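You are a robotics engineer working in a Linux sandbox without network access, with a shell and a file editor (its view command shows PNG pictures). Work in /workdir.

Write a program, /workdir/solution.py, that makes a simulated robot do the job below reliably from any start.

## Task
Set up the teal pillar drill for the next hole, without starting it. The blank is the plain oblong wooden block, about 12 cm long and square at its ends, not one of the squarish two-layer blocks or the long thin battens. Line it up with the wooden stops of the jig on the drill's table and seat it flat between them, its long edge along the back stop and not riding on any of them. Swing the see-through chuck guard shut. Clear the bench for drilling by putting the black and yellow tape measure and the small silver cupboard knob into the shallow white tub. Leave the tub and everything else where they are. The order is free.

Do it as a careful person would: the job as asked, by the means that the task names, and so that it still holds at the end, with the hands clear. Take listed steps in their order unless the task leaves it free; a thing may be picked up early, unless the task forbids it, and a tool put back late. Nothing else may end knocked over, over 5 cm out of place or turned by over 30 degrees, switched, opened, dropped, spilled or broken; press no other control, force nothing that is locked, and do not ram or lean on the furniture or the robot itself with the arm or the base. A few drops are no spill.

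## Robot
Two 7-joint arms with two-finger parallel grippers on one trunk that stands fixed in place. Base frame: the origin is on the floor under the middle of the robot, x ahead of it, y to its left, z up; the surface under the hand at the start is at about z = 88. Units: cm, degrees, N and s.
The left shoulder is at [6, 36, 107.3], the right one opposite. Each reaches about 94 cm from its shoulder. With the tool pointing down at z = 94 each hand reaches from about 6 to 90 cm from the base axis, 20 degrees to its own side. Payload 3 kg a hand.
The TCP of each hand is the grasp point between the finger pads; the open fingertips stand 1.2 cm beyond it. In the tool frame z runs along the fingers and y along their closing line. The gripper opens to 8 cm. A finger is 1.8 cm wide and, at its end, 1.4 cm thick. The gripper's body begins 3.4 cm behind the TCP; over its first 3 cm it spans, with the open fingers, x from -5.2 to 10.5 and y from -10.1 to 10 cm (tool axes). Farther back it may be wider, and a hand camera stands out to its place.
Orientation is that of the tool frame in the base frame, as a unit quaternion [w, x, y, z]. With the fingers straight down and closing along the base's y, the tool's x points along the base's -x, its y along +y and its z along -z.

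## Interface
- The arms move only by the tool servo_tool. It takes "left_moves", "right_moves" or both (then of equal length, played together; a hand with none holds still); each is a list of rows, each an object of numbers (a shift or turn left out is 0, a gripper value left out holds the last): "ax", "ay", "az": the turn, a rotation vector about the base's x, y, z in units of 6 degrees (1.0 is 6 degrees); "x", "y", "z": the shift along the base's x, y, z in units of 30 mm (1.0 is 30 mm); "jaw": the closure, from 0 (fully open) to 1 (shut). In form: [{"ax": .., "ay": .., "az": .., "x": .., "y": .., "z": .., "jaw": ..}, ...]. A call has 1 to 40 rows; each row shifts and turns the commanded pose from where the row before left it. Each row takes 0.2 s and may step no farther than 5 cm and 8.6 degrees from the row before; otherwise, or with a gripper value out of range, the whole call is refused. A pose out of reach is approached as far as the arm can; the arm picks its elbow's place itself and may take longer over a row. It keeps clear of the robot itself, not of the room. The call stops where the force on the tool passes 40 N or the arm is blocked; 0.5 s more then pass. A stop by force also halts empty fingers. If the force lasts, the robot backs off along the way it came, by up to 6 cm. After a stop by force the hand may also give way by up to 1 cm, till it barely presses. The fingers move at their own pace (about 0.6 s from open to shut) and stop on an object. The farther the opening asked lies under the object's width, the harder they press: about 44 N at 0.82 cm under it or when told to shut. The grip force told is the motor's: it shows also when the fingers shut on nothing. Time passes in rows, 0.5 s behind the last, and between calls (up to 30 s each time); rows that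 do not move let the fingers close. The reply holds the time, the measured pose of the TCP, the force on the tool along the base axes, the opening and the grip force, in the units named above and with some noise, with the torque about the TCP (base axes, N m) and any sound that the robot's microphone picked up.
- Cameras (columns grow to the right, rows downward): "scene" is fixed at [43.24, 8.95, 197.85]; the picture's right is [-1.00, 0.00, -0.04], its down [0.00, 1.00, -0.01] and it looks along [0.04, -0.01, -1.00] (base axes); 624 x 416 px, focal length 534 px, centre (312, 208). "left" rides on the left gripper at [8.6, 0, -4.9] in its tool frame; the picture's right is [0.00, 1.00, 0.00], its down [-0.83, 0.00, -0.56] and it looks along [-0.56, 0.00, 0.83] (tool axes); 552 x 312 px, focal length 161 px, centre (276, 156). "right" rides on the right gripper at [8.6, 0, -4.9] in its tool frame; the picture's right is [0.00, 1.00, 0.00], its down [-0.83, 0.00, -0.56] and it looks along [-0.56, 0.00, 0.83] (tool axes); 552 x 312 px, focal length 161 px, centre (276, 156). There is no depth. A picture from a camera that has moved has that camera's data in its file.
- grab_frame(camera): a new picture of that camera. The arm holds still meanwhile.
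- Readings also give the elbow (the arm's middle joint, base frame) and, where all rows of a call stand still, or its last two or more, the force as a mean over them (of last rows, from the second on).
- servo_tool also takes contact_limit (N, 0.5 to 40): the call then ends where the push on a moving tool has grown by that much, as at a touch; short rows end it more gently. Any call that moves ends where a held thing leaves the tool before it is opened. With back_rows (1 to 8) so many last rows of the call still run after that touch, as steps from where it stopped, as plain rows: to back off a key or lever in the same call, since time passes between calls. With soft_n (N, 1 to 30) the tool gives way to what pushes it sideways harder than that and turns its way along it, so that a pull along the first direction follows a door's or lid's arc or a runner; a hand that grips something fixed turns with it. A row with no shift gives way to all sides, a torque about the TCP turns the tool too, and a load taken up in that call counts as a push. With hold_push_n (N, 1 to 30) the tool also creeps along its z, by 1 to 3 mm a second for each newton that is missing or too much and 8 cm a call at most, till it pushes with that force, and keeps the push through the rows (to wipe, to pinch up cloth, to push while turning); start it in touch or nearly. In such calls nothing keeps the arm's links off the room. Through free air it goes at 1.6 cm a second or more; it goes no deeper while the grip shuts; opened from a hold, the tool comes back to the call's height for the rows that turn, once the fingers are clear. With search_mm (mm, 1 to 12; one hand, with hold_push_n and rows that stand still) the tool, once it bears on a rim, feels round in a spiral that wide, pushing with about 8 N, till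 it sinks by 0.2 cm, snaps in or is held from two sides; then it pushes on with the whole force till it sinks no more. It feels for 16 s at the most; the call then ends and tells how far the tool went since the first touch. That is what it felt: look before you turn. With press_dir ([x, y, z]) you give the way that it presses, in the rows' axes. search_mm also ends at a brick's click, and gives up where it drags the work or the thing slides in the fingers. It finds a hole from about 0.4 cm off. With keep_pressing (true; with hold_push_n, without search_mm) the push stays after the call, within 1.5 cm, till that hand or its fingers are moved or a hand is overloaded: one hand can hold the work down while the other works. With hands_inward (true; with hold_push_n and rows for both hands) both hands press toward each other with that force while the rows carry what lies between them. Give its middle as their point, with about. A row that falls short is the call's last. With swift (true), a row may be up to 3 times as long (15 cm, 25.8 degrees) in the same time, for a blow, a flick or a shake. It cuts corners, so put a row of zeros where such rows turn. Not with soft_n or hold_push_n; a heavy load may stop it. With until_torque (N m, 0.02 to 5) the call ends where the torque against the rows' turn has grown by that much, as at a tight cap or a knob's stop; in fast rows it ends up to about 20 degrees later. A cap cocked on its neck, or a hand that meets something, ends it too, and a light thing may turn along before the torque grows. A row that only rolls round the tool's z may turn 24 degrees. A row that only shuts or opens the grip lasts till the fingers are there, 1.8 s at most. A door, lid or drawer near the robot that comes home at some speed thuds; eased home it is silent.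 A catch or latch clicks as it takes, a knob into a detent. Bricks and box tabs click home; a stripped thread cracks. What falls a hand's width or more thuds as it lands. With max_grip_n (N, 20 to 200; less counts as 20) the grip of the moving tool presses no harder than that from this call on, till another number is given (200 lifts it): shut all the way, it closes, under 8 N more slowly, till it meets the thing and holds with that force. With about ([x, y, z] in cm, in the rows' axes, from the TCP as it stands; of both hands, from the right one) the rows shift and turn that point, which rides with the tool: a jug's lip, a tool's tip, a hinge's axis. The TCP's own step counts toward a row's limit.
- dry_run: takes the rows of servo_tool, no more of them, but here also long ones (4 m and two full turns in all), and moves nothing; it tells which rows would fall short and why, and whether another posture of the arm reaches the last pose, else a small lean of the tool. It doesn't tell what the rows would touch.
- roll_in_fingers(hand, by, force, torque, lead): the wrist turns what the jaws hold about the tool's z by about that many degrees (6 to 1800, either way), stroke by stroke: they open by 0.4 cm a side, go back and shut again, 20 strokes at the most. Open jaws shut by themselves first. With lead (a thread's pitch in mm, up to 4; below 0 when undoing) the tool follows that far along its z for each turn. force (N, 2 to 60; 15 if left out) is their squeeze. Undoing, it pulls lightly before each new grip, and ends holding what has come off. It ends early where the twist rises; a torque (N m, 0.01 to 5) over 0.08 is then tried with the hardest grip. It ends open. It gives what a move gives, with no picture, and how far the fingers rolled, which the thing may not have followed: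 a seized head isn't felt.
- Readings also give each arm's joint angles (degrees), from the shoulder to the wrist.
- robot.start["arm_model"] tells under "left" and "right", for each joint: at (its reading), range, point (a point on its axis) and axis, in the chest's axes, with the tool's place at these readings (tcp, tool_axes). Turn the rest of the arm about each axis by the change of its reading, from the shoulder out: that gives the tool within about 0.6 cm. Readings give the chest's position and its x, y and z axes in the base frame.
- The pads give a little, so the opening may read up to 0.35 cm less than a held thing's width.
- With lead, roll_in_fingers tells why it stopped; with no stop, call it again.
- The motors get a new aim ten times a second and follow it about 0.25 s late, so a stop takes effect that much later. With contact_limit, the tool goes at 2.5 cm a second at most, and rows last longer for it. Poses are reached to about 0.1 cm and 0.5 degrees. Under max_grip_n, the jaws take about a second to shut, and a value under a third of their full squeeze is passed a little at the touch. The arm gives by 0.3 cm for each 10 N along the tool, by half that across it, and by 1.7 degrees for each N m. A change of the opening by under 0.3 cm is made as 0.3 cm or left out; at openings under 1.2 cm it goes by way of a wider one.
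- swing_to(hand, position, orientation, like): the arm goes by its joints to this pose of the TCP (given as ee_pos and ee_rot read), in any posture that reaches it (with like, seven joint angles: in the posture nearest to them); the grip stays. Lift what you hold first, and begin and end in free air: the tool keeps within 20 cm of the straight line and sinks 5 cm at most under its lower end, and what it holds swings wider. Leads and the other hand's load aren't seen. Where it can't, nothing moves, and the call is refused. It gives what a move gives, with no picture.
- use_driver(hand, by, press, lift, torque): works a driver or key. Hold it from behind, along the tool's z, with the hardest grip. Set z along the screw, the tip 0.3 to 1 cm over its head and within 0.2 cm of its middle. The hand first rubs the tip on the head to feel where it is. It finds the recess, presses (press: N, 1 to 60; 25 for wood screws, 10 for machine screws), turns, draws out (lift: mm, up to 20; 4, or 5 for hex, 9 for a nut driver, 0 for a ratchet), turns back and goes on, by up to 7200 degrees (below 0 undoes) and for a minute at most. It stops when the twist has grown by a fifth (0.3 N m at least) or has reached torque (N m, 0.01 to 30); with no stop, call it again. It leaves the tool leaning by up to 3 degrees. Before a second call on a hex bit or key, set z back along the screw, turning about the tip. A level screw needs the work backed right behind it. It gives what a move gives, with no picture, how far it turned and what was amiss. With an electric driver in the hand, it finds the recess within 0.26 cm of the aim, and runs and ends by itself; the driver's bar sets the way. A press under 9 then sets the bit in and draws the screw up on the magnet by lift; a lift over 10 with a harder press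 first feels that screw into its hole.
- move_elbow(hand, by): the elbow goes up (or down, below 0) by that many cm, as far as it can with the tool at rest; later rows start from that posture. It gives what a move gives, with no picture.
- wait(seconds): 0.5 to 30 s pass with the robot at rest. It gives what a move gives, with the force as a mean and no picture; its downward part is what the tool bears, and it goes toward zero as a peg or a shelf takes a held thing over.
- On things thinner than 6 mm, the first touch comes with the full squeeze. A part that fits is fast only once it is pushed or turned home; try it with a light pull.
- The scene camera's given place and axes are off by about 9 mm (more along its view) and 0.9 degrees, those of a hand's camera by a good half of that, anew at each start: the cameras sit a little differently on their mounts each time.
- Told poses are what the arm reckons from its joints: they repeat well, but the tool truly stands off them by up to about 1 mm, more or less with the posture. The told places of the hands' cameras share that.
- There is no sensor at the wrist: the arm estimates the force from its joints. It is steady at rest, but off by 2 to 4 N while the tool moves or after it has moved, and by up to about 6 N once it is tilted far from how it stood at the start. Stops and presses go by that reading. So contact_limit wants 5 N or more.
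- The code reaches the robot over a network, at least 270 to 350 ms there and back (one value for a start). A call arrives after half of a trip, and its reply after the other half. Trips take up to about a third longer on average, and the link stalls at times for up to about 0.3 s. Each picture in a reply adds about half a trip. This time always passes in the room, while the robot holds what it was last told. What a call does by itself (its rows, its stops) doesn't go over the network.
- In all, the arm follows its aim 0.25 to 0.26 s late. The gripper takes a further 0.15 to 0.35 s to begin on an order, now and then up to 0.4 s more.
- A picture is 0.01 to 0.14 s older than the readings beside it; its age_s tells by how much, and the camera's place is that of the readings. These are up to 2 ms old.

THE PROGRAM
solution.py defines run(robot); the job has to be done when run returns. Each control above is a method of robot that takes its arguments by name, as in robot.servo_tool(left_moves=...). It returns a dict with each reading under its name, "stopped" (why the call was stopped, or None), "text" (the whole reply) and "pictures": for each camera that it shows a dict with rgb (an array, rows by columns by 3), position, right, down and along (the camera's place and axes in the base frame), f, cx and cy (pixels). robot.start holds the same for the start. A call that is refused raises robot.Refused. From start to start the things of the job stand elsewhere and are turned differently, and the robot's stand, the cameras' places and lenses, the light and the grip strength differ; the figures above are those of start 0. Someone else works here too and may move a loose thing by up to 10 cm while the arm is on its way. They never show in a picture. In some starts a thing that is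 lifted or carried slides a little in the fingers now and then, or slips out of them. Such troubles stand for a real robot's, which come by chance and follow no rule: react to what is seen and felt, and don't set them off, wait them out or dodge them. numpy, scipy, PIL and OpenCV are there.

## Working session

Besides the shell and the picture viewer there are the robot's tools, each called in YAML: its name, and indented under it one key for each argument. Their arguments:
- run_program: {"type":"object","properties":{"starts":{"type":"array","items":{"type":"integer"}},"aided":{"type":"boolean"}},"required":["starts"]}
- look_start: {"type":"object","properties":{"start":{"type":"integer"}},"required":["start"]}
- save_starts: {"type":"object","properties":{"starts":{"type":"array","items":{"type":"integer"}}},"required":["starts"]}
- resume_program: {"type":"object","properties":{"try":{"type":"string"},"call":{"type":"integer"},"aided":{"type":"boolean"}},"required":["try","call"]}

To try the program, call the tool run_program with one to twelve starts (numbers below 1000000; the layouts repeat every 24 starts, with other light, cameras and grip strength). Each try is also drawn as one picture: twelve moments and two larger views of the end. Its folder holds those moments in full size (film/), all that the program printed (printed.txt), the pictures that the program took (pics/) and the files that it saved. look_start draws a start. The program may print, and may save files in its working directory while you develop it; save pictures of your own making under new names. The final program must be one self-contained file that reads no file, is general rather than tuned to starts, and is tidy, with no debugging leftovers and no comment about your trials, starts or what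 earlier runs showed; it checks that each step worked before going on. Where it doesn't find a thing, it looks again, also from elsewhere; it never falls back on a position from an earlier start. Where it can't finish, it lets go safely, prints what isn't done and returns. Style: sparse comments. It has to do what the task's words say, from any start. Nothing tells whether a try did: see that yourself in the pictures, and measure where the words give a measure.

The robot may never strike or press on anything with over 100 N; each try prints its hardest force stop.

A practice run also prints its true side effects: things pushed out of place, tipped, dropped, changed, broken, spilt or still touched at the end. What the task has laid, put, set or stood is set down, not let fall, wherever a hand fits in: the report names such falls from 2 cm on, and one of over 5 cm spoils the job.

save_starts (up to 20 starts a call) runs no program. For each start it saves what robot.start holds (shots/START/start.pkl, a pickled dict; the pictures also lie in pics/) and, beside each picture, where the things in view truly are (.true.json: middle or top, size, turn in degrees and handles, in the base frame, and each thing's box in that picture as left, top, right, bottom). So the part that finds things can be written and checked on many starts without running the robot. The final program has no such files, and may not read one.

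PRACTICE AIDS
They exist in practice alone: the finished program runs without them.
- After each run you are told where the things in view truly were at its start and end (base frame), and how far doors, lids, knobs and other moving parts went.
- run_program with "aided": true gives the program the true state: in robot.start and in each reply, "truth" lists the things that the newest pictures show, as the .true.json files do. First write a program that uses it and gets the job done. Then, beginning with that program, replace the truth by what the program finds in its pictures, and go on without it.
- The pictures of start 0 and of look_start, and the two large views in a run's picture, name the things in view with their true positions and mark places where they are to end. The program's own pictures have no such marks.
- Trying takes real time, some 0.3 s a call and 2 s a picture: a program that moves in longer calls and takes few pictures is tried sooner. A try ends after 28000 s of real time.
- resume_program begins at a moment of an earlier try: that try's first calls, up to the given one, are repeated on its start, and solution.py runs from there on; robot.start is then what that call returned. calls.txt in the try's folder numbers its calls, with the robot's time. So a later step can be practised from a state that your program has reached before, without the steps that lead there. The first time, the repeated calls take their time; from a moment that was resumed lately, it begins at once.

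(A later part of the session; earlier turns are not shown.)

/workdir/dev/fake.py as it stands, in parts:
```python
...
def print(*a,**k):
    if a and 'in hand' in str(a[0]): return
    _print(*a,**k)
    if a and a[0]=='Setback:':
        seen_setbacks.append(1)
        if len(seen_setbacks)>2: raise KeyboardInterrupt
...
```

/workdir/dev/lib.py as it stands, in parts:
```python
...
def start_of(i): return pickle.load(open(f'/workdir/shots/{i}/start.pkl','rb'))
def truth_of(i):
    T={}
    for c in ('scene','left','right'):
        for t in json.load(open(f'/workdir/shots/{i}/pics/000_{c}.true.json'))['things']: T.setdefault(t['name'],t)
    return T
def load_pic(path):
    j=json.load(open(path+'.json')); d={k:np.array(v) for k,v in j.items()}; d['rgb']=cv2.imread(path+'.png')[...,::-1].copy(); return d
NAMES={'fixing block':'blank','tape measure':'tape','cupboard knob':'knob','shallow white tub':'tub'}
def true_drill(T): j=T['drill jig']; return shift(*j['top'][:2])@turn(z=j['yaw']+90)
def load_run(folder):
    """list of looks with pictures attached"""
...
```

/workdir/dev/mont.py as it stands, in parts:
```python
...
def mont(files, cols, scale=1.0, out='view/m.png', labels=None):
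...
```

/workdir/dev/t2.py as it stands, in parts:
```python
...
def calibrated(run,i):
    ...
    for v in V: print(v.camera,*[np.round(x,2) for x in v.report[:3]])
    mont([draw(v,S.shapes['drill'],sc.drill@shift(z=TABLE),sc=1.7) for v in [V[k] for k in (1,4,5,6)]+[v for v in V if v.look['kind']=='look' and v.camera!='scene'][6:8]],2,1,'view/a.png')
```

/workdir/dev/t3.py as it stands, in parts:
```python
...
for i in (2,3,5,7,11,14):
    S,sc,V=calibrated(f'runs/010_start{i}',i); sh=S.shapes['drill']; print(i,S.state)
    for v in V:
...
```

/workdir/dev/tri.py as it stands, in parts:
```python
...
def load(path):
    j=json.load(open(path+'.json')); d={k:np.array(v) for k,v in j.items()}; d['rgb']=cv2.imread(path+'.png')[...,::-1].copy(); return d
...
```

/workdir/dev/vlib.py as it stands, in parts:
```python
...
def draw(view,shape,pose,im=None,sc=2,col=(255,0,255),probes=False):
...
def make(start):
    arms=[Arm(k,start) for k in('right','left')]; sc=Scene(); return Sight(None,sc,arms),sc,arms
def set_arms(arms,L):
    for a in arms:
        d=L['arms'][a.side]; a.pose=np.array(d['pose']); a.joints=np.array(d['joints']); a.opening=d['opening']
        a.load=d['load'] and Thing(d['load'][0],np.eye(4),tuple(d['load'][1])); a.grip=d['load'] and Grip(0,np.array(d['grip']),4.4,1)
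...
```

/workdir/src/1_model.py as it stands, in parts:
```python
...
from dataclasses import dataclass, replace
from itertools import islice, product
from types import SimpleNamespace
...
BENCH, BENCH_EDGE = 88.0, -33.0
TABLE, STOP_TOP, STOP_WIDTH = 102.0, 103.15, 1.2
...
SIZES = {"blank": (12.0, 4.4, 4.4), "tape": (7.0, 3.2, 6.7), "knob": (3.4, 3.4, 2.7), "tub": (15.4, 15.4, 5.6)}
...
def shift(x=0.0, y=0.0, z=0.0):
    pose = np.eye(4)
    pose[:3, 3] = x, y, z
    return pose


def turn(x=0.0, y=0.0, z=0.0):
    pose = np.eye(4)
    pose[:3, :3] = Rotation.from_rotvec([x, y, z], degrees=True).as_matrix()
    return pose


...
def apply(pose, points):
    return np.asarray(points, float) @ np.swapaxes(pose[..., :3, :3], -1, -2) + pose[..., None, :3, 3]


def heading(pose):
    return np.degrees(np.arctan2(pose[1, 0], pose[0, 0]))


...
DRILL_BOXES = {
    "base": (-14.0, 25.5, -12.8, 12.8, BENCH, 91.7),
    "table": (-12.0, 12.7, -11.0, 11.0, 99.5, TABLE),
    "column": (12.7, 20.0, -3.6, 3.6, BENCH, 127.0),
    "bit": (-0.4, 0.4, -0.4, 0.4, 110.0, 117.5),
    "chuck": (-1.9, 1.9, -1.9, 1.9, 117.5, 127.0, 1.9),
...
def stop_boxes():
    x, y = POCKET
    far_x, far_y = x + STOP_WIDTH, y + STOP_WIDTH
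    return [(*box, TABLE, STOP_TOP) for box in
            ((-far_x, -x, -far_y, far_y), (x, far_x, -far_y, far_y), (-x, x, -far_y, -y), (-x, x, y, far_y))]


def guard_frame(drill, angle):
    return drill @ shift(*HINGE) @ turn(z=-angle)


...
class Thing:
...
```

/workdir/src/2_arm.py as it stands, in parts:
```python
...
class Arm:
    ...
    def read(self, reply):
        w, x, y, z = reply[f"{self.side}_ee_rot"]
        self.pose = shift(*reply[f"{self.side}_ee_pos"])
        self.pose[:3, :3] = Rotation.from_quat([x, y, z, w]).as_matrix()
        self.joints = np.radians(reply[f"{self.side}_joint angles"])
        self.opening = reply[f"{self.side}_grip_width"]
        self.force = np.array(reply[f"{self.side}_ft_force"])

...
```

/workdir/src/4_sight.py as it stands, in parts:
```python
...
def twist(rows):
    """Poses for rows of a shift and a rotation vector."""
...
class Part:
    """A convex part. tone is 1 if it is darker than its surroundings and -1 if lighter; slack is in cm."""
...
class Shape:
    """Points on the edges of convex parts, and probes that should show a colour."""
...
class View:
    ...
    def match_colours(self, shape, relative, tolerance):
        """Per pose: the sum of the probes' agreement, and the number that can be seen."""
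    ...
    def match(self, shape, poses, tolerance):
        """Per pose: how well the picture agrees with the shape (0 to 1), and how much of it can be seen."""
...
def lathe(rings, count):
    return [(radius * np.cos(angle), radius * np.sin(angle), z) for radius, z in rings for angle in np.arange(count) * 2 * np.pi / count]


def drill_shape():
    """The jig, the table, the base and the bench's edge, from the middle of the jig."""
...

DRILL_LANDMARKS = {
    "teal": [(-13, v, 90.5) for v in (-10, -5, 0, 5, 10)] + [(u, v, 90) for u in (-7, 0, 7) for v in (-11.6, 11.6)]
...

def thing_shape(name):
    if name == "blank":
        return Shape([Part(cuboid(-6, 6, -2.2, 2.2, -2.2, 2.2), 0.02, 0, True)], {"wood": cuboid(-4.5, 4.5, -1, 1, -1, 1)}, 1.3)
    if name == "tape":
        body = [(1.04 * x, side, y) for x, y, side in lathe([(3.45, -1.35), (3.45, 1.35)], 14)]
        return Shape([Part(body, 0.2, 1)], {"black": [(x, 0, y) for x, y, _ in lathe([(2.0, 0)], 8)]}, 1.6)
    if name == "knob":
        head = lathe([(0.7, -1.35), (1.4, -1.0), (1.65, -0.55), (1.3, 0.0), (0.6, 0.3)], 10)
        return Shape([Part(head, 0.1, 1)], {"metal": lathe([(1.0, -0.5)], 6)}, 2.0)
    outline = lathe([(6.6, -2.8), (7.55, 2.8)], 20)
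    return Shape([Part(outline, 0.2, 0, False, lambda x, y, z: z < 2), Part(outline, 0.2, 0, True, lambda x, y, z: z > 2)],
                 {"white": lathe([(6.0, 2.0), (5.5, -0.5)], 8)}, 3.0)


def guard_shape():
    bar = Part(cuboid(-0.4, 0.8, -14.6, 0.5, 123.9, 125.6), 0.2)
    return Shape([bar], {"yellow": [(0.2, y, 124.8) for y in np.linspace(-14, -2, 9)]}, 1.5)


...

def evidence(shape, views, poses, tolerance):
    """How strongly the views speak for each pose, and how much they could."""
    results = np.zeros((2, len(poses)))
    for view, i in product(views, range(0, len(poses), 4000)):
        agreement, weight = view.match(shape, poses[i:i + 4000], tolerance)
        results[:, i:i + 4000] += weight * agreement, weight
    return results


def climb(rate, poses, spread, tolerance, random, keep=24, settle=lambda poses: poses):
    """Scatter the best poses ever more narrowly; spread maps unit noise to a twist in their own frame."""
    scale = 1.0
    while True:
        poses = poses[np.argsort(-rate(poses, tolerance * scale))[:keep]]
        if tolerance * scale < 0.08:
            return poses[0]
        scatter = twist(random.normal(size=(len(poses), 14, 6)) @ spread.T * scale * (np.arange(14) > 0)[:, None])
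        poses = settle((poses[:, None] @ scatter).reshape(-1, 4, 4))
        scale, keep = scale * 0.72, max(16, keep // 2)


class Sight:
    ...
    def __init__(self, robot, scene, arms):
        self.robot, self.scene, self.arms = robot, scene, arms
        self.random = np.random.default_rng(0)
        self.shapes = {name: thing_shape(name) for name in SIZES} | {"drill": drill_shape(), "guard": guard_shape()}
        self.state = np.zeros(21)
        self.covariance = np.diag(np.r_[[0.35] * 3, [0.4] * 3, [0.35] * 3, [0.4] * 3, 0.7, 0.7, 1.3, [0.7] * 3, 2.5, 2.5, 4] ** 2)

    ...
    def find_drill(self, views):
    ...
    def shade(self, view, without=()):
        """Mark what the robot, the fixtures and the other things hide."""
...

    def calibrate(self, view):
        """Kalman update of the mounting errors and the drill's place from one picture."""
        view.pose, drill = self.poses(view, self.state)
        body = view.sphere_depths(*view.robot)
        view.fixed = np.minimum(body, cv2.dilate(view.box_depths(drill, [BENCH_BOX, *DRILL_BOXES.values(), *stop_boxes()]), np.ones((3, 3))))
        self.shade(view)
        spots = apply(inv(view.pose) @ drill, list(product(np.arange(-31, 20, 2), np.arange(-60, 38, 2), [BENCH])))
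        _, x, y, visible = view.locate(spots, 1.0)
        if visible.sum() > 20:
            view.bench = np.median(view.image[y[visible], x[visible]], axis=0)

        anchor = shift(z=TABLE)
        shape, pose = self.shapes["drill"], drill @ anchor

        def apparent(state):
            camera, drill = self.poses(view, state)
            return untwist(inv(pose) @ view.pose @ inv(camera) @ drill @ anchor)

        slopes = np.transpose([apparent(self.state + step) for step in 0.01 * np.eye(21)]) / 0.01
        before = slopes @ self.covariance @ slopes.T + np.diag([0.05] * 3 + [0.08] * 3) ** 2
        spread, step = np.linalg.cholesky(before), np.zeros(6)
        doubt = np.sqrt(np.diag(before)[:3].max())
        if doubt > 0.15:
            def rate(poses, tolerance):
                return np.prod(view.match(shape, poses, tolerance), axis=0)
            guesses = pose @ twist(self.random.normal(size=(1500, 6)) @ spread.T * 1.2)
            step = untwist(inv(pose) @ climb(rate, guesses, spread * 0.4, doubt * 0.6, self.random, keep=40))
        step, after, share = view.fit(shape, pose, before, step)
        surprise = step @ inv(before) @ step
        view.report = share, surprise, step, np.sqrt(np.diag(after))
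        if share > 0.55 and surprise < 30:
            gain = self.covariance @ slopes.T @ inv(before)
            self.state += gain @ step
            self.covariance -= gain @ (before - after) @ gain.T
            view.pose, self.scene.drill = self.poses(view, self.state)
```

```bash
cd /workdir && python - <<'E'
p='/workdir/src/4_sight.py'; s=open(p).read()
s=s.replace("""def thing_shape(name):
""","""@cache
def thing_shape(name, size):
""")
s=s.replace("""        body = [(1.04 * x, side, y) for x, y, side in lathe([(3.45, -1.35), (3.45, 1.35)], 14)]
        return Shape([Part(body, 0.2, 1)], {"black": [(x, 0, y) for x, y, _ in lathe([(2.0, 0)], 8)]}, 1.6)
""","""        stance = turn(x=90 if size[2] > 4 else 0)
        body, core = (apply(stance, points) for points in (lathe([(3.5, -1.35), (3.5, 1.35)], 14), lathe([(2.0, 0)], 8)))
        return Shape([Part(body, 0.2, 1)], {"black": core}, 1.6)
""")
a=s.index("def evidence"); b=s.index("def climb")
s=s[:a]+'''def evidence(shape, views, poses, tolerance):
    """How strongly the views speak for each pose, and how much of it they show."""
    results = np.zeros((2, len(poses)))
    for view, i in product(views, range(0, len(poses), 4000)):
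        agreement, weight = view.match(shape, poses[i:i + 4000], tolerance)
        results[:, i:i + 4000] += weight * agreement, weight
    return results[0] / (results[1] + 0.15), results[1]


'''+s[b:]
s=s.replace("""        self.shapes = {name: thing_shape(name) for name in SIZES} | {"drill": drill_shape(), "guard": guard_shape()}
""","""        self.shapes = {"drill": drill_shape(), "guard": guard_shape()}
""")
s=s.replace("share > 0.55","share > 0.7")
s=s.rstrip()+'''

    def settle(self, thing, poses):
        """The poses, let down onto the bench, the drill's base, its table or the stops."""
        feet = np.array(list(product(np.linspace(-0.5, 0.5, 7), (-0.5, 0, 0.5), (-0.5, 0.5)))) * thing.size
        if thing.name != "blank":
            feet = np.array([[0, 0, -thing.size[2] / 2]])
        u, v, z = np.moveaxis(apply(inv(self.scene.drill) @ poses, feet), -1, 0)
        ground = np.full(z.shape, BENCH)
        for x0, x1, y0, y1, _, top in (DRILL_BOXES["base"], DRILL_BOXES["table"], *stop_boxes()) * (thing.name != "tub"):
            ground[(abs(u - (x0 + x1) / 2) < (x1 - x0) / 2 - 0.25) & (abs(v - (y0 + y1) / 2) < (y1 - y0) / 2 - 0.25)] = top
        poses = poses.copy()
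        poses[:, 2, 3] += (ground - z).max(axis=1)
        return poses

    def locate(self, thing, views, poses, tolerance, keep=24):
        """The thing at the best pose near any of these, how well it agrees with the views and how much of it they show."""
        shape = thing_shape(thing.name, thing.size)
        turning = 0 if thing.name in ("knob", "tub") else 9
        spread = np.c_[block_diag(*[poses[0, :3, :3].T] * 2) * [1, 1, 0, 0, 0, turning]] * tolerance * 0.6
        best = climb(lambda poses, tolerance: evidence(shape, views, poses, tolerance)[0], self.settle(thing, poses),
                     spread, tolerance, self.random, keep, lambda poses: self.settle(thing, poses))
        return replace(thing, pose=best), *(value[0] for value in evidence(shape, views, best[None], 0))

    def scan(self, name, views):
        """Look for a thing all over the bench, in each way that it can lie."""
        results = []
        for size, stance, yaws in STANCES[name]:
            grid = np.array(list(product(np.arange(BENCH_EDGE + 0.5, 24), np.arange(-62, 38), [0], [0], [0], yaws)))
            grid = grid[(grid[:, 0] < 9) | (abs(grid[:, 1]) > 14)]
            poses = self.scene.drill @ twist(grid) @ turn(y=stance)
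            results.append(self.locate(Thing(name, None, size), views, poses, 0.7, keep=400))
        return max(results, key=lambda result: result[1])


'''
s=s.replace("DRILL_LANDMARKS = {","""STANCES = {"blank": [(SIZES["blank"], 0, range(0, 180, 12)), (SIZES["blank"], 90, range(0, 90, 22))],
           "tape": [(SIZES["tape"], 0, range(0, 180, 20)), ((7.0, 6.7, 3.2), 0, [0])],
           "knob": [(SIZES["knob"], 0, [0])], "tub": [(SIZES["tub"], 0, [0])]}
DRILL_LANDMARKS = {""")
open(p,'w').write(s)
p='/workdir/src/1_model.py'; s=open(p).read()
s=s.replace("from itertools","from functools import cache\nfrom itertools")
open(p,'w').write(s)
E
cat > dev/t4.py <<'E'
exec(open('/workdir/dev/vlib.py').read())
for i in map(int,sys.argv[1:]):
    s=start_of(i); S,sc,arms=make(s); T=truth_of(i); D=true_drill(T); t=time.time()
    V=[S.view(c,s['pictures'][c]) for c in ('scene','left','right')]; r=S.find_drill(V)
    for v in V: S.calibrate(v)
    for v in V: v.pose=S.poses(v,S.state)[0]
    line=f'{i:2d}'
    for n,k in NAMES.items():
        th,a,w=S.scan(k,V[:1]); e=(inv(sc.drill)@th.pose)[:3,3]-(inv(D)@shift(*T[n]['centre']))[:3,3]; dy=(heading(th.pose)-T[n]['yaw']+90)%180-90
        line+=f" | {k} {a:.2f} w{w:.1f} "+(f"e{norm(e):.1f}"+(f" y{dy:3.0f}" if k in('blank','tape') else '') if norm(e)<2 else f"WRONG {(inv(sc.drill)@th.pose)[:3,3].round()}")
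        if norm(e)>2:
            th,a,w=S.locate(Thing(k,None,SIZES[k]),V[:1],(sc.drill@inv(D)@shift(*T[n]['centre'])@turn(z=T[n]['yaw']))[None],.5); line+=f' true {a:.2f} w{w:.1f}'
    print(line,f'{time.time()-t:.0f}s',flush=True)
E
export OMP_NUM_THREADS=1; (python dev/t4.py $(seq 0 11) > /tmp/a.txt 2>&1 &  python dev/t4.py $(seq 12 23) > /tmp/b.txt 2>&1; wait); cat /tmp/a.txt /tmp/b.txt
```

```text
 0 | blank 0.52 w0.9 e0.0 y -3 | tape 0.37 w0.8 e0.4 y -2 | knob 0.59 w0.7 e0.2 | tub 0.51 w0.5 e0.5 4s
 1 | blank 0.47 w0.9 e0.1 y -0 | tape 0.31 w0.8 e0.2 y -2 | knob 0.39 w0.7 WRONG [-25. -12.  89.] true 0.25 w0.1 | tub 0.46 w0.9 e0.1 4s
 2 | blank 0.53 w0.5 WRONG [  3. -55.  90.] true 0.48 w0.9 | tape 0.30 w0.8 WRONG [ -6. -12.  95.] true 0.21 w0.8 | knob 0.37 w0.6 WRONG [ -8. -28.  89.] true 0.47 w0.6 | tub 0.36 w0.9 e0.7 4s
 3 | blank 0.55 w0.6 e0.1 y -1 | tape 0.34 w0.5 e0.4 y -0 | knob 0.58 w0.7 e0.2 | tub 0.48 w0.6 e0.2 4s
 4 | blank 0.56 w0.9 e0.1 y  0 | tape 0.68 w0.7 e0.2 y -1 | knob 0.64 w0.6 e0.1 | tub 0.42 w0.9 e0.4 4s
 5 | blank 0.53 w0.9 e0.2 y  1 | tape 0.28 w0.7 WRONG [  9. -11.  95.] true 0.21 w0.7 | knob 0.53 w0.6 e0.4 | tub 0.41 w0.9 e0.0 4s
 6 | blank 0.52 w0.9 e0.1 y  0 | tape 0.45 w0.8 e0.2 y -0 | knob 0.57 w0.7 e0.1 | tub 0.45 w0.9 e0.3 4s
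 7 | blank 0.60 w0.9 e0.3 y -0 | tape 0.33 w0.8 WRONG [  7. -12.  95.] true 0.16 w0.8 | knob 0.64 w0.7 e0.2 | tub 0.61 w0.6 e0.8 4s
 8 | blank 0.54 w0.9 e0.0 y  0 | tape 0.48 w0.8 e0.2 y  4 | knob 0.67 w0.7 e0.1 | tub 0.52 w0.5 e0.4 4s
 9 | blank 0.62 w0.9 e0.2 y -0 | tape 0.37 w0.8 WRONG [ -6. -13.  95.] true 0.33 w0.3 | knob 0.69 w0.7 e0.1 | tub 0.48 w0.9 e0.3 4s
10 | blank 0.56 w0.9 e0.1 y -1 | tape 0.51 w0.8 e0.6 y  4 | knob 0.64 w0.7 e0.1 | tub 0.41 w0.9 e0.4 4s
11 | blank 0.55 w0.9 e0.0 y -0 | tape 0.27 w0.8 e0.9 y 11 | knob 0.59 w0.7 e0.1 | tub 0.48 w0.9 e0.3 4s
12 | blank 0.60 w0.9 e0.1 y  0 | tape 0.43 w0.8 e0.1 y  0 | knob 0.47 w0.7 e0.1 | tub 0.38 w0.9 e0.7 4s
13 | blank 0.55 w0.6 e0.1 y -0 | tape 0.34 w0.8 WRONG [ -4. -11.  95.] true 0.28 w0.7 | knob 0.47 w0.6 e0.2 | tub 0.34 w0.9 e0.6 4s
14 | blank 0.57 w0.9 e0.1 y -0 | tape 0.31 w0.8 WRONG [ -4. -11.  93.] true 0.16 w0.8 | knob 0.52 w0.7 e0.4 | tub 0.32 w0.4 WRONG [-17. -39.  91.] true 0.29 w0.6 4s
15 | blank 0.51 w0.9 e0.3 y -1 | tape 0.57 w0.7 e0.2 y  4 | knob 0.43 w0.6 e0.1 | tub 0.43 w0.9 e0.5 4s
16 | blank 0.42 w0.9 WRONG [-16.  -6.  90.] true 0.40 w0.9 | tape 0.31 w0.8 WRONG [  4. -11.  95.] true 0.21 w0.8 | knob 0.54 w0.6 e0.4 | tub 0.38 w0.9 e0.6 4s
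17 | blank 0.62 w0.9 e0.1 y  1 | tape 0.55 w0.8 e0.2 y -2 | knob 0.66 w0.7 e0.1 | tub 0.46 w0.9 e0.5 4s
18 | blank 0.58 w0.9 e0.0 y  0 | tape 0.29 w0.8 e0.3 y -3 | knob 0.57 w0.7 e0.2 | tub 0.45 w0.9 e0.2 4s
19 | blank 0.55 w0.9 e0.1 y  1 | tape 0.29 w0.7 e0.3 y 12 | knob 0.52 w0.6 e0.4 | tub 0.38 w0.9 e0.6 4s
20 | blank 0.42 w0.6 WRONG [-23. -22.  94.] true 0.37 w0.2 | tape 0.52 w0.5 e0.3 y -3 | knob 0.30 w0.3 WRONG [-13. -11.  93.] true 0.00 w0.0 | tub 0.41 w0.7 e0.3 4s
21 | blank 0.48 w0.9 e0.1 y -0 | tape 0.50 w0.8 e0.1 y  1 | knob 0.54 w0.7 e0.2 | tub 0.47 w0.9 e0.5 4s
22 | blank 0.56 w0.9 e0.1 y -0 | tape 0.33 w0.8 e0.1 y -1 | knob 0.56 w0.7 e0.1 | tub 0.46 w0.9 e0.3 4s
23 | blank 0.48 w0.9 e0.2 y -0 | tape 0.35 w0.8 e0.6 y  5 | knob 0.58 w0.7 e0.1 | tub 0.46 w0.9 e0.1 4s
```

```bash
cd /workdir && cat > dev/mkcache.py <<'E'
exec(open('/workdir/dev/t2.py').read().split("if __name__")[0])
import os
for run in sys.argv[1:]:
    i=int(run.split('start')[1]); S,sc,V=calibrated(run,i); np.save(f'{run}/state.npy',S.state)
E
cat >> dev/vlib.py <<'E'
def truth_things(sc,L,arms):
    held=[a.load.name for a in arms if a.load]
    if 'chuck guard' in L['T']: sc.guard=L['T']['chuck guard']['now']
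    for n,k in NAMES.items():
        if n in L['T']: t=L['T'][n]; sc.things[k]=Thing(k,shift(*t['centre'])@turn(z=t['yaw']),SIZES[k]); sc.things[k].t=t
        if k in held: sc.things.pop(k,None)
def replay_true(run):
    """yield calibrated views with the true scene"""
    i=int(run.split('start')[1]); S,sc,arms=make(start_of(i%24)); S.state=np.load(run+'/state.npy'); S.covariance*=1e-6; sc.drill=shift(*S.state[18:20])@turn(z=S.state[20])
    for k,L in enumerate(load_run(run)):
        set_arms(arms,L); truth_things(sc,L,arms)
        for c,f in L['files'].items():
            v=S.view(c,load_pic(f)); S.prepare(v); v.k=k; yield S,sc,v,L
def crop(v,im,p,r,sc,size=300):
    q=apply(inv(v.pose),[p]); px=v.locate(q,0)[0][0]; R=r*v.focal/norm(q[0])*sc*1.1; c=(px+.5)*sc
    M=np.array([[size/2/R,0,size/2-c[0]*size/2/R],[0,size/2/R,size/2-c[1]*size/2/R]]); return cv2.warpAffine(im,M,(size,size),flags=cv2.INTER_LINEAR)
E
python - <<'E'
p='/workdir/src/4_sight.py'; s=open(p).read()
s=s.replace('''    def calibrate(self, view):
        """Kalman update of the mounting errors and the drill's place from one picture."""
        view.pose, drill''','''    def prepare(self, view):
        view.pose, drill''')
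s=s.replace('''axis=0)

        anchor = shift(z=TABLE)
        shape, pose = self.shapes["drill"], drill @ anchor
''','''axis=0)

    def calibrate(self, view):
        """Kalman update of the mounting errors and the drill's place from one picture."""
        self.prepare(view)
        anchor = shift(z=TABLE)
        shape, pose = self.shapes["drill"], self.scene.drill @ anchor
''')
open(p,'w').write(s)
E
export OMP_NUM_THREADS=1; (python dev/mkcache.py runs/010_start{2,3,5} & python dev/mkcache.py runs/010_start{7,11,14}; wait)
cat > dev/t1.py <<'E'
exec(open('/workdir/dev/vlib.py').read())
name=sys.argv[1]; ims=[]; lab=[]
for run in sys.argv[2:]:
  n=0
  for S,sc,v,L in replay_true(run):
    if name in sc.things and [k for k in L['T'] if NAMES.get(k)==name]:
        th=sc.things[name]; S.shade(v,[name]); sh=thing_shape(name,th.size); a,w=v.match(sh,th.pose[None],.15)
        d=norm(th.middle-v.pose[:3,3])
        if w[0]>.7 and (v.camera!='scene' and d<(32 if name=='tub' else 28) or v.k==1):
            n+=1
            if n%2==0 or v.k==1: ims.append(crop(v,draw(v,sh,th.pose,sc=4),th.middle,max(th.size)*.75,4)); lab.append(f'{a[0]:.2f} {v.match_colours(sh,inv(v.pose)@th.pose[None],0)[0][0]:.1f} y{th.t["yaw"]}')
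mont(ims[:18],6,1,'view/a.png',lab)
E
python dev/t1.py tape runs/010_start{3,5,7}
```

```text
(no output)
```

View /workdir/view/a.png

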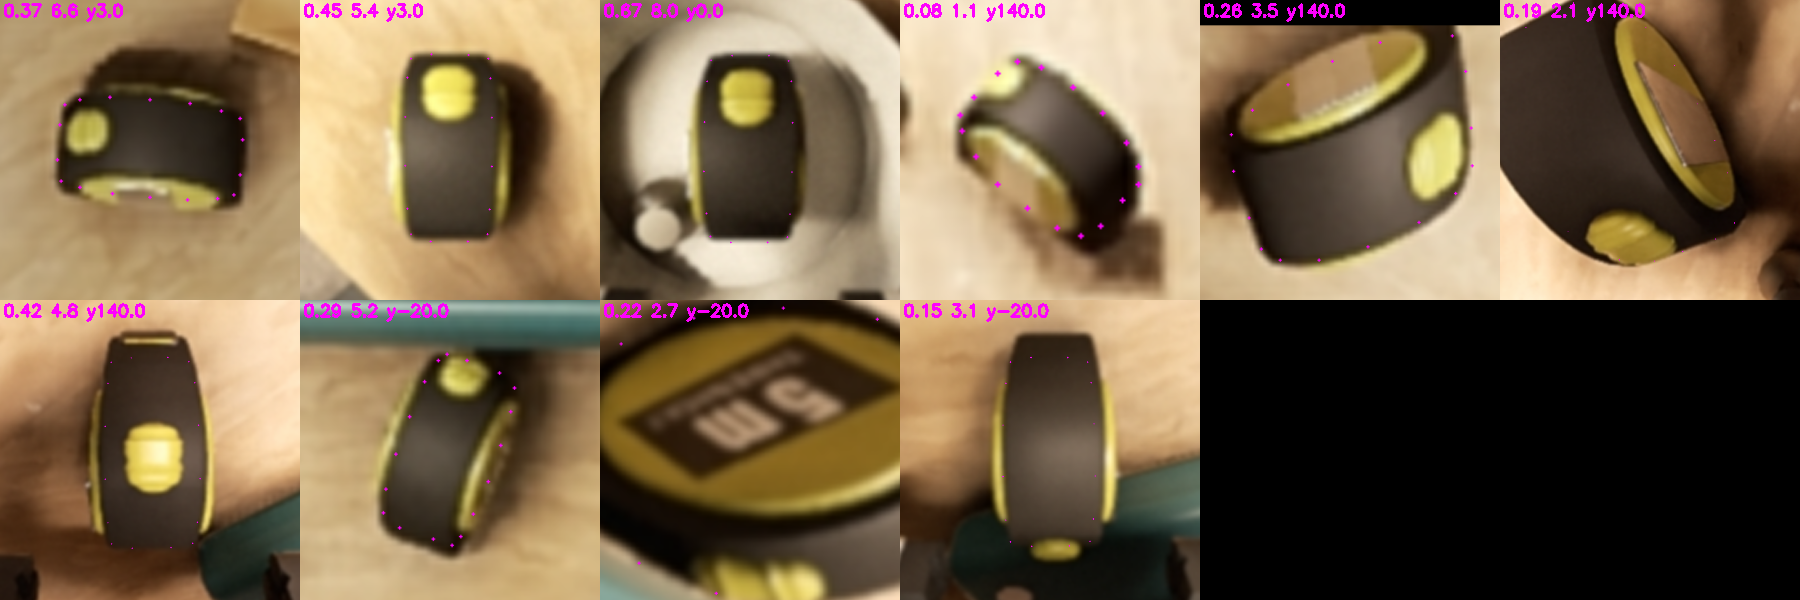

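```bash
cd /workdir && cat > dev/t1.py <<'E'
exec(open('/workdir/dev/vlib.py').read())
out=[]
name=sys.argv[1]; R=float(sys.argv[2])
for run in sys.argv[3:]:
  for S,sc,v,L in replay_true(run):
    if name in sc.things and [k for k in L['T'] if NAMES.get(k)==name]:
        th=sc.things[name]; S.shade(v,[name]); sh=thing_shape(name,th.size); a,w=v.match(sh,th.pose[None],.15)
        pose=th.pose; e=(inv(pose)@v.pose)[:3,3]
        if name!='tape': pose=pose@turn(z=np.degrees(np.arctan2(e[1],e[0]))-90); e=(inv(pose)@v.pose)[:3,3]
        q=abs(e[1])/norm(e)**2*v.focal*w[0]**2*(abs(e[1])/norm(e))**2
        g=np.linspace(-R,R,400); X,Z=np.meshgrid(g,-g); P=np.dstack([X,X*0+np.sign(e[1])*1.35*(name=='tape'),Z]).reshape(-1,3)
        px=v.locate(apply(inv(v.pose)@pose,P),0)[0].reshape(400,400,2).astype(np.float32); im=cv2.remap(v.rgb[...,::-1].astype(np.uint8),px,None,cv2.INTER_CUBIC)
        for x in range(-int(R),int(R)+1):
            for z in range(-int(R),int(R)+1): cv2.circle(im,(int(200+x*200/R),int(200+z*200/R)),2 if x*z==0 else 1,(255,0,255),-1)
        out.append((q,im,f'{run[-3:]} {v.k} e{e.round()}'))
out.sort(key=lambda o:-o[0]); mont([o[1] for o in out[:8]],4,1,'view/a.png',[o[2] for o in out])
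E
python dev/t1.py tape 5 runs/010_start{2,3,5,7,11}
```

```text
(no output)
```

View /workdir/view/a.png

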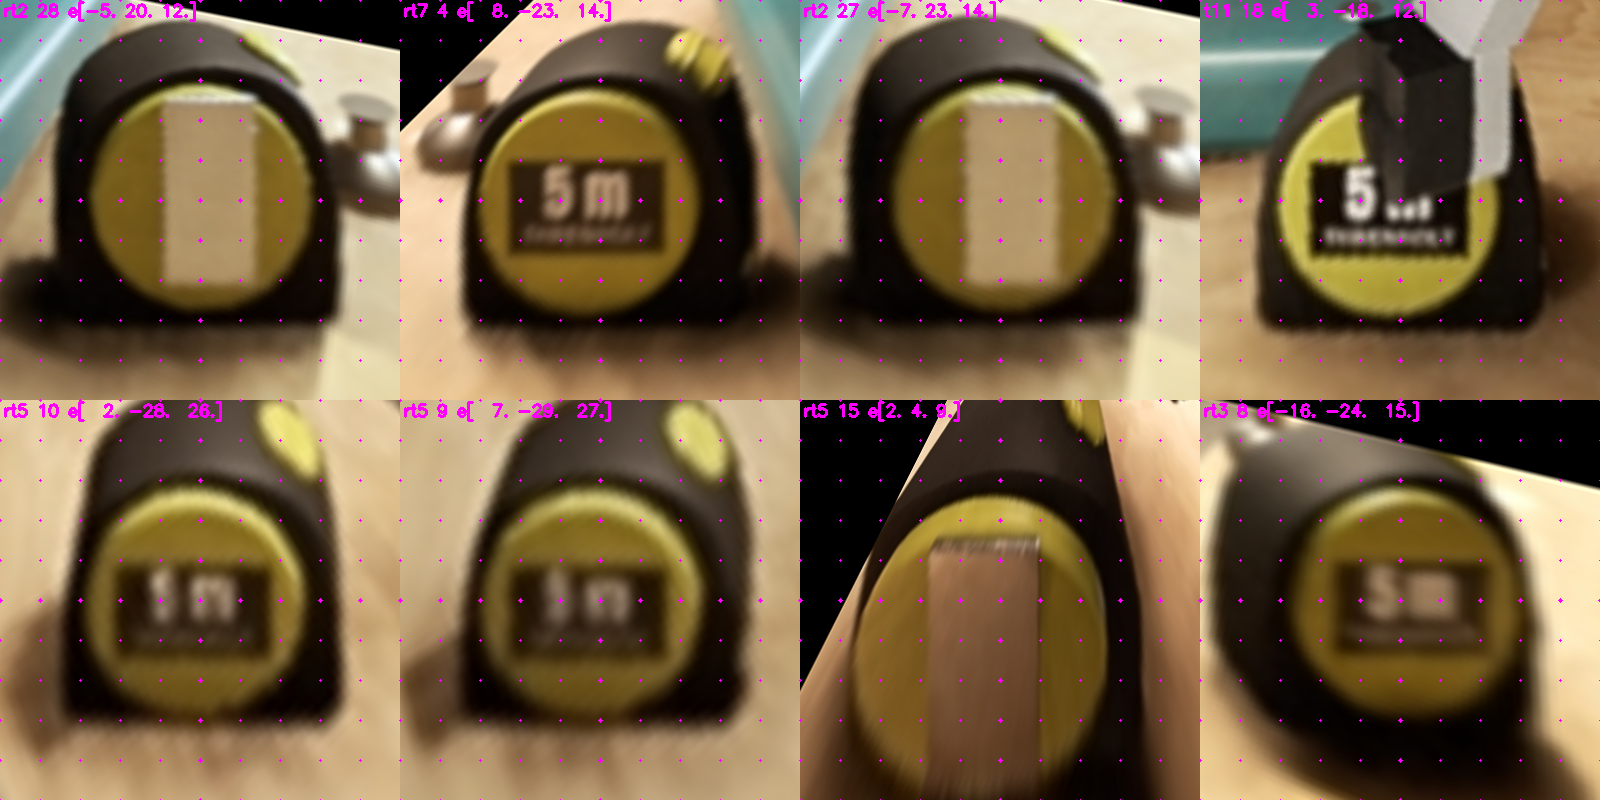

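```bash
cd /workdir && cat > dev/t1.py <<'E'
exec(open('/workdir/dev/vlib.py').read())
data={}; rng=np.random.default_rng(0)
def add(key,v,pose,pts,normals=None,minres=3):
    q=apply(inv(v.pose)@pose,pts); _,x,y,vis=v.locate(q,1.0); vis&=v.focal/q[:,2]>minres
    if normals is not None:
        e=(inv(pose)@v.pose)[:3,3]-pts; vis&=(e*normals).sum(1)/norm(e,axis=1)>.35
    data.setdefault(key,[]).append(np.c_[v.image[y[vis],x[vis]],np.tile(v.bench,(vis.sum(),1))])
for i in (2,3,5,7,11,14):
  for S,sc,v,L in replay_true(f'runs/010_start{i}'):
    S.shade(v); U=rng.uniform; n=40
    add('bench',v,sc.drill,np.c_[U(-31,20,n*3),U(-42,36,n*3),np.full(n*3,88)])
    add('table',v,sc.drill,np.c_[U(-11,-5,n),U(-10,10,n),np.full(n,102)])
    add('stops',v,sc.drill,np.c_[rng.choice([-3,3],n),U(-7,7,n),np.full(n,103.15)])
    add('teal',v,sc.drill,np.c_[U(-13.4,-12.4,n),U(-8,8,n),np.full(n,91.6)])
    add('bar',v,guard_frame(sc.drill,sc.guard),np.c_[np.full(n,.2),U(-14,-2,n),np.full(n,124.8)]) if S.shade(v,['guard']) is None else 0
    for k,th in sc.things.items():
        if not [m for m in L['T'] if NAMES.get(m)==k]: continue
        S.shade(v,[k]); a=U(0,2*np.pi,n); c,s_=np.cos(a),np.sin(a)
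        if k=='blank': add(k,v,th.pose,np.c_[U(-5,5,n),U(-1.5,1.5,n),U(-1.5,1.5,n)]) if th.t['tilt']<3 else 0
        if k=='tub': add(k,v,th.pose,np.c_[6*c,6*s_,np.full(n,2.)])
        if k=='knob': add(k,v,th.pose,np.c_[1.1*c,1.1*s_,np.full(n,-.5)],minres=4)
        if k=='tape' and th.t['tilt']<3:
            N=np.c_[np.sin(a/8-.4),a*0,np.cos(a/8-.4)]; add('black',v,th.pose,N*3.2+np.c_[a*0,U(-.9,.9,n),a*0],N)
            for sd in(-1,1): add('disc',v,th.pose,np.c_[2.3*np.sign(c)*np.cos(a/8-.4),np.full(n,1.5*sd),2.3*np.sin(a/8-.4)],np.array([0,sd,0]),minres=5)
data={k:np.concatenate(d) for k,d in data.items()}; pickle.dump(data,open('/tmp/col.pkl','wb'))
im=np.full((3*400,3*500,3),255,np.uint8); im2=im.copy()
for j,(k,d) in enumerate(data.items()):
    r=d[:,:3]-d[:,3:]; f=np.c_[r[:,0]-r[:,1],r[:,1]-r[:,2],r.mean(1)]
    print(k,len(d),'RG',np.percentile(f[:,0],[5,50,95]),'GB',np.percentile(f[:,1],[5,50,95]),'L',np.percentile(f[:,2],[5,50,95]))
print('bench abs',np.percentile(data['bench'][:,3]-data['bench'][:,4],[2,50,98]),np.percentile(data['bench'][:,4]-data['bench'][:,5],[2,50,98]))
ims=[]
for xs in (0,1):
    im=np.full((700,800,3),255,np.uint8)
    for k,col in dict(bench=(0,140,255),blank=(0,0,200),tub=(255,0,0),black=(0,0,0),disc=(0,200,200),knob=(0,160,0),table=(200,0,200)).items():
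        d=data[k][rng.permutation(len(data[k]))[:1500]]; r=d[:,:3]-d[:,3:]; x=r[:,0]-r[:,2] if xs==0 else (r[:,1]-r[:,2])-1.5*(r[:,0]-r[:,1])
        for a,b in zip(x,r.mean(1)): cv2.circle(im,(int(400+a*400),int(150-b*200)),1,col,-1)
    for g in np.arange(-1,1.1,.25): cv2.line(im,(int(400+g*400),0),(int(400+g*400),700),(190,190,190),1+int(g==0))
    for g in np.arange(-2.5,.6,.5): cv2.line(im,(0,int(150-g*200)),(800,int(150-g*200)),(190,190,190),1+int(g==0))
    ims.append(im)
mont(ims,2,1,'view/a.png')
E
python dev/t1.py
```

```text
bench 12461 RG [-0.12 -0.01  0.14] GB [-0.18 -0.02  0.12] L [-1.04  0.02  0.34]
table 6034 RG [-0.12 -0.07  0.07] GB [-0.25 -0.21 -0.07] L [-0.86 -0.07  0.24]
stops 4807 RG [-0.02  0.1   0.26] GB [0.03 0.15 0.28] L [-0.57 -0.09  0.18]
teal 6044 RG [-0.54 -0.35 -0.22] GB [-0.33 -0.27 -0.2 ] L [-0.84 -0.04  0.33]
bar 4818 RG [-0.15  0.21  0.32] GB [0.37 0.86 1.13] L [-1.13 -0.85  0.21]
blank 5181 RG [-0.08  0.03  0.22] GB [-0.05  0.1   0.27] L [-0.78 -0.04  0.27]
black 6499 RG [-0.1  -0.04  0.04] GB [-0.21 -0.14 -0.01] L [-1.57 -0.83 -0.35]
disc 1628 RG [-0.05  0.04  0.19] GB [0.27 0.55 0.74] L [-1.66 -0.72 -0.33]
knob 5721 RG [-0.14  0.01  0.15] GB [-0.24 -0.07  0.15] L [-1.27 -0.72  0.4 ]
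tub 6172 RG [-0.18 -0.11  0.03] GB [-0.3  -0.22 -0.06] L [-0.84  0.17  0.43]
bench abs [0.06 0.18 0.25] [0.19 0.33 0.39]
```

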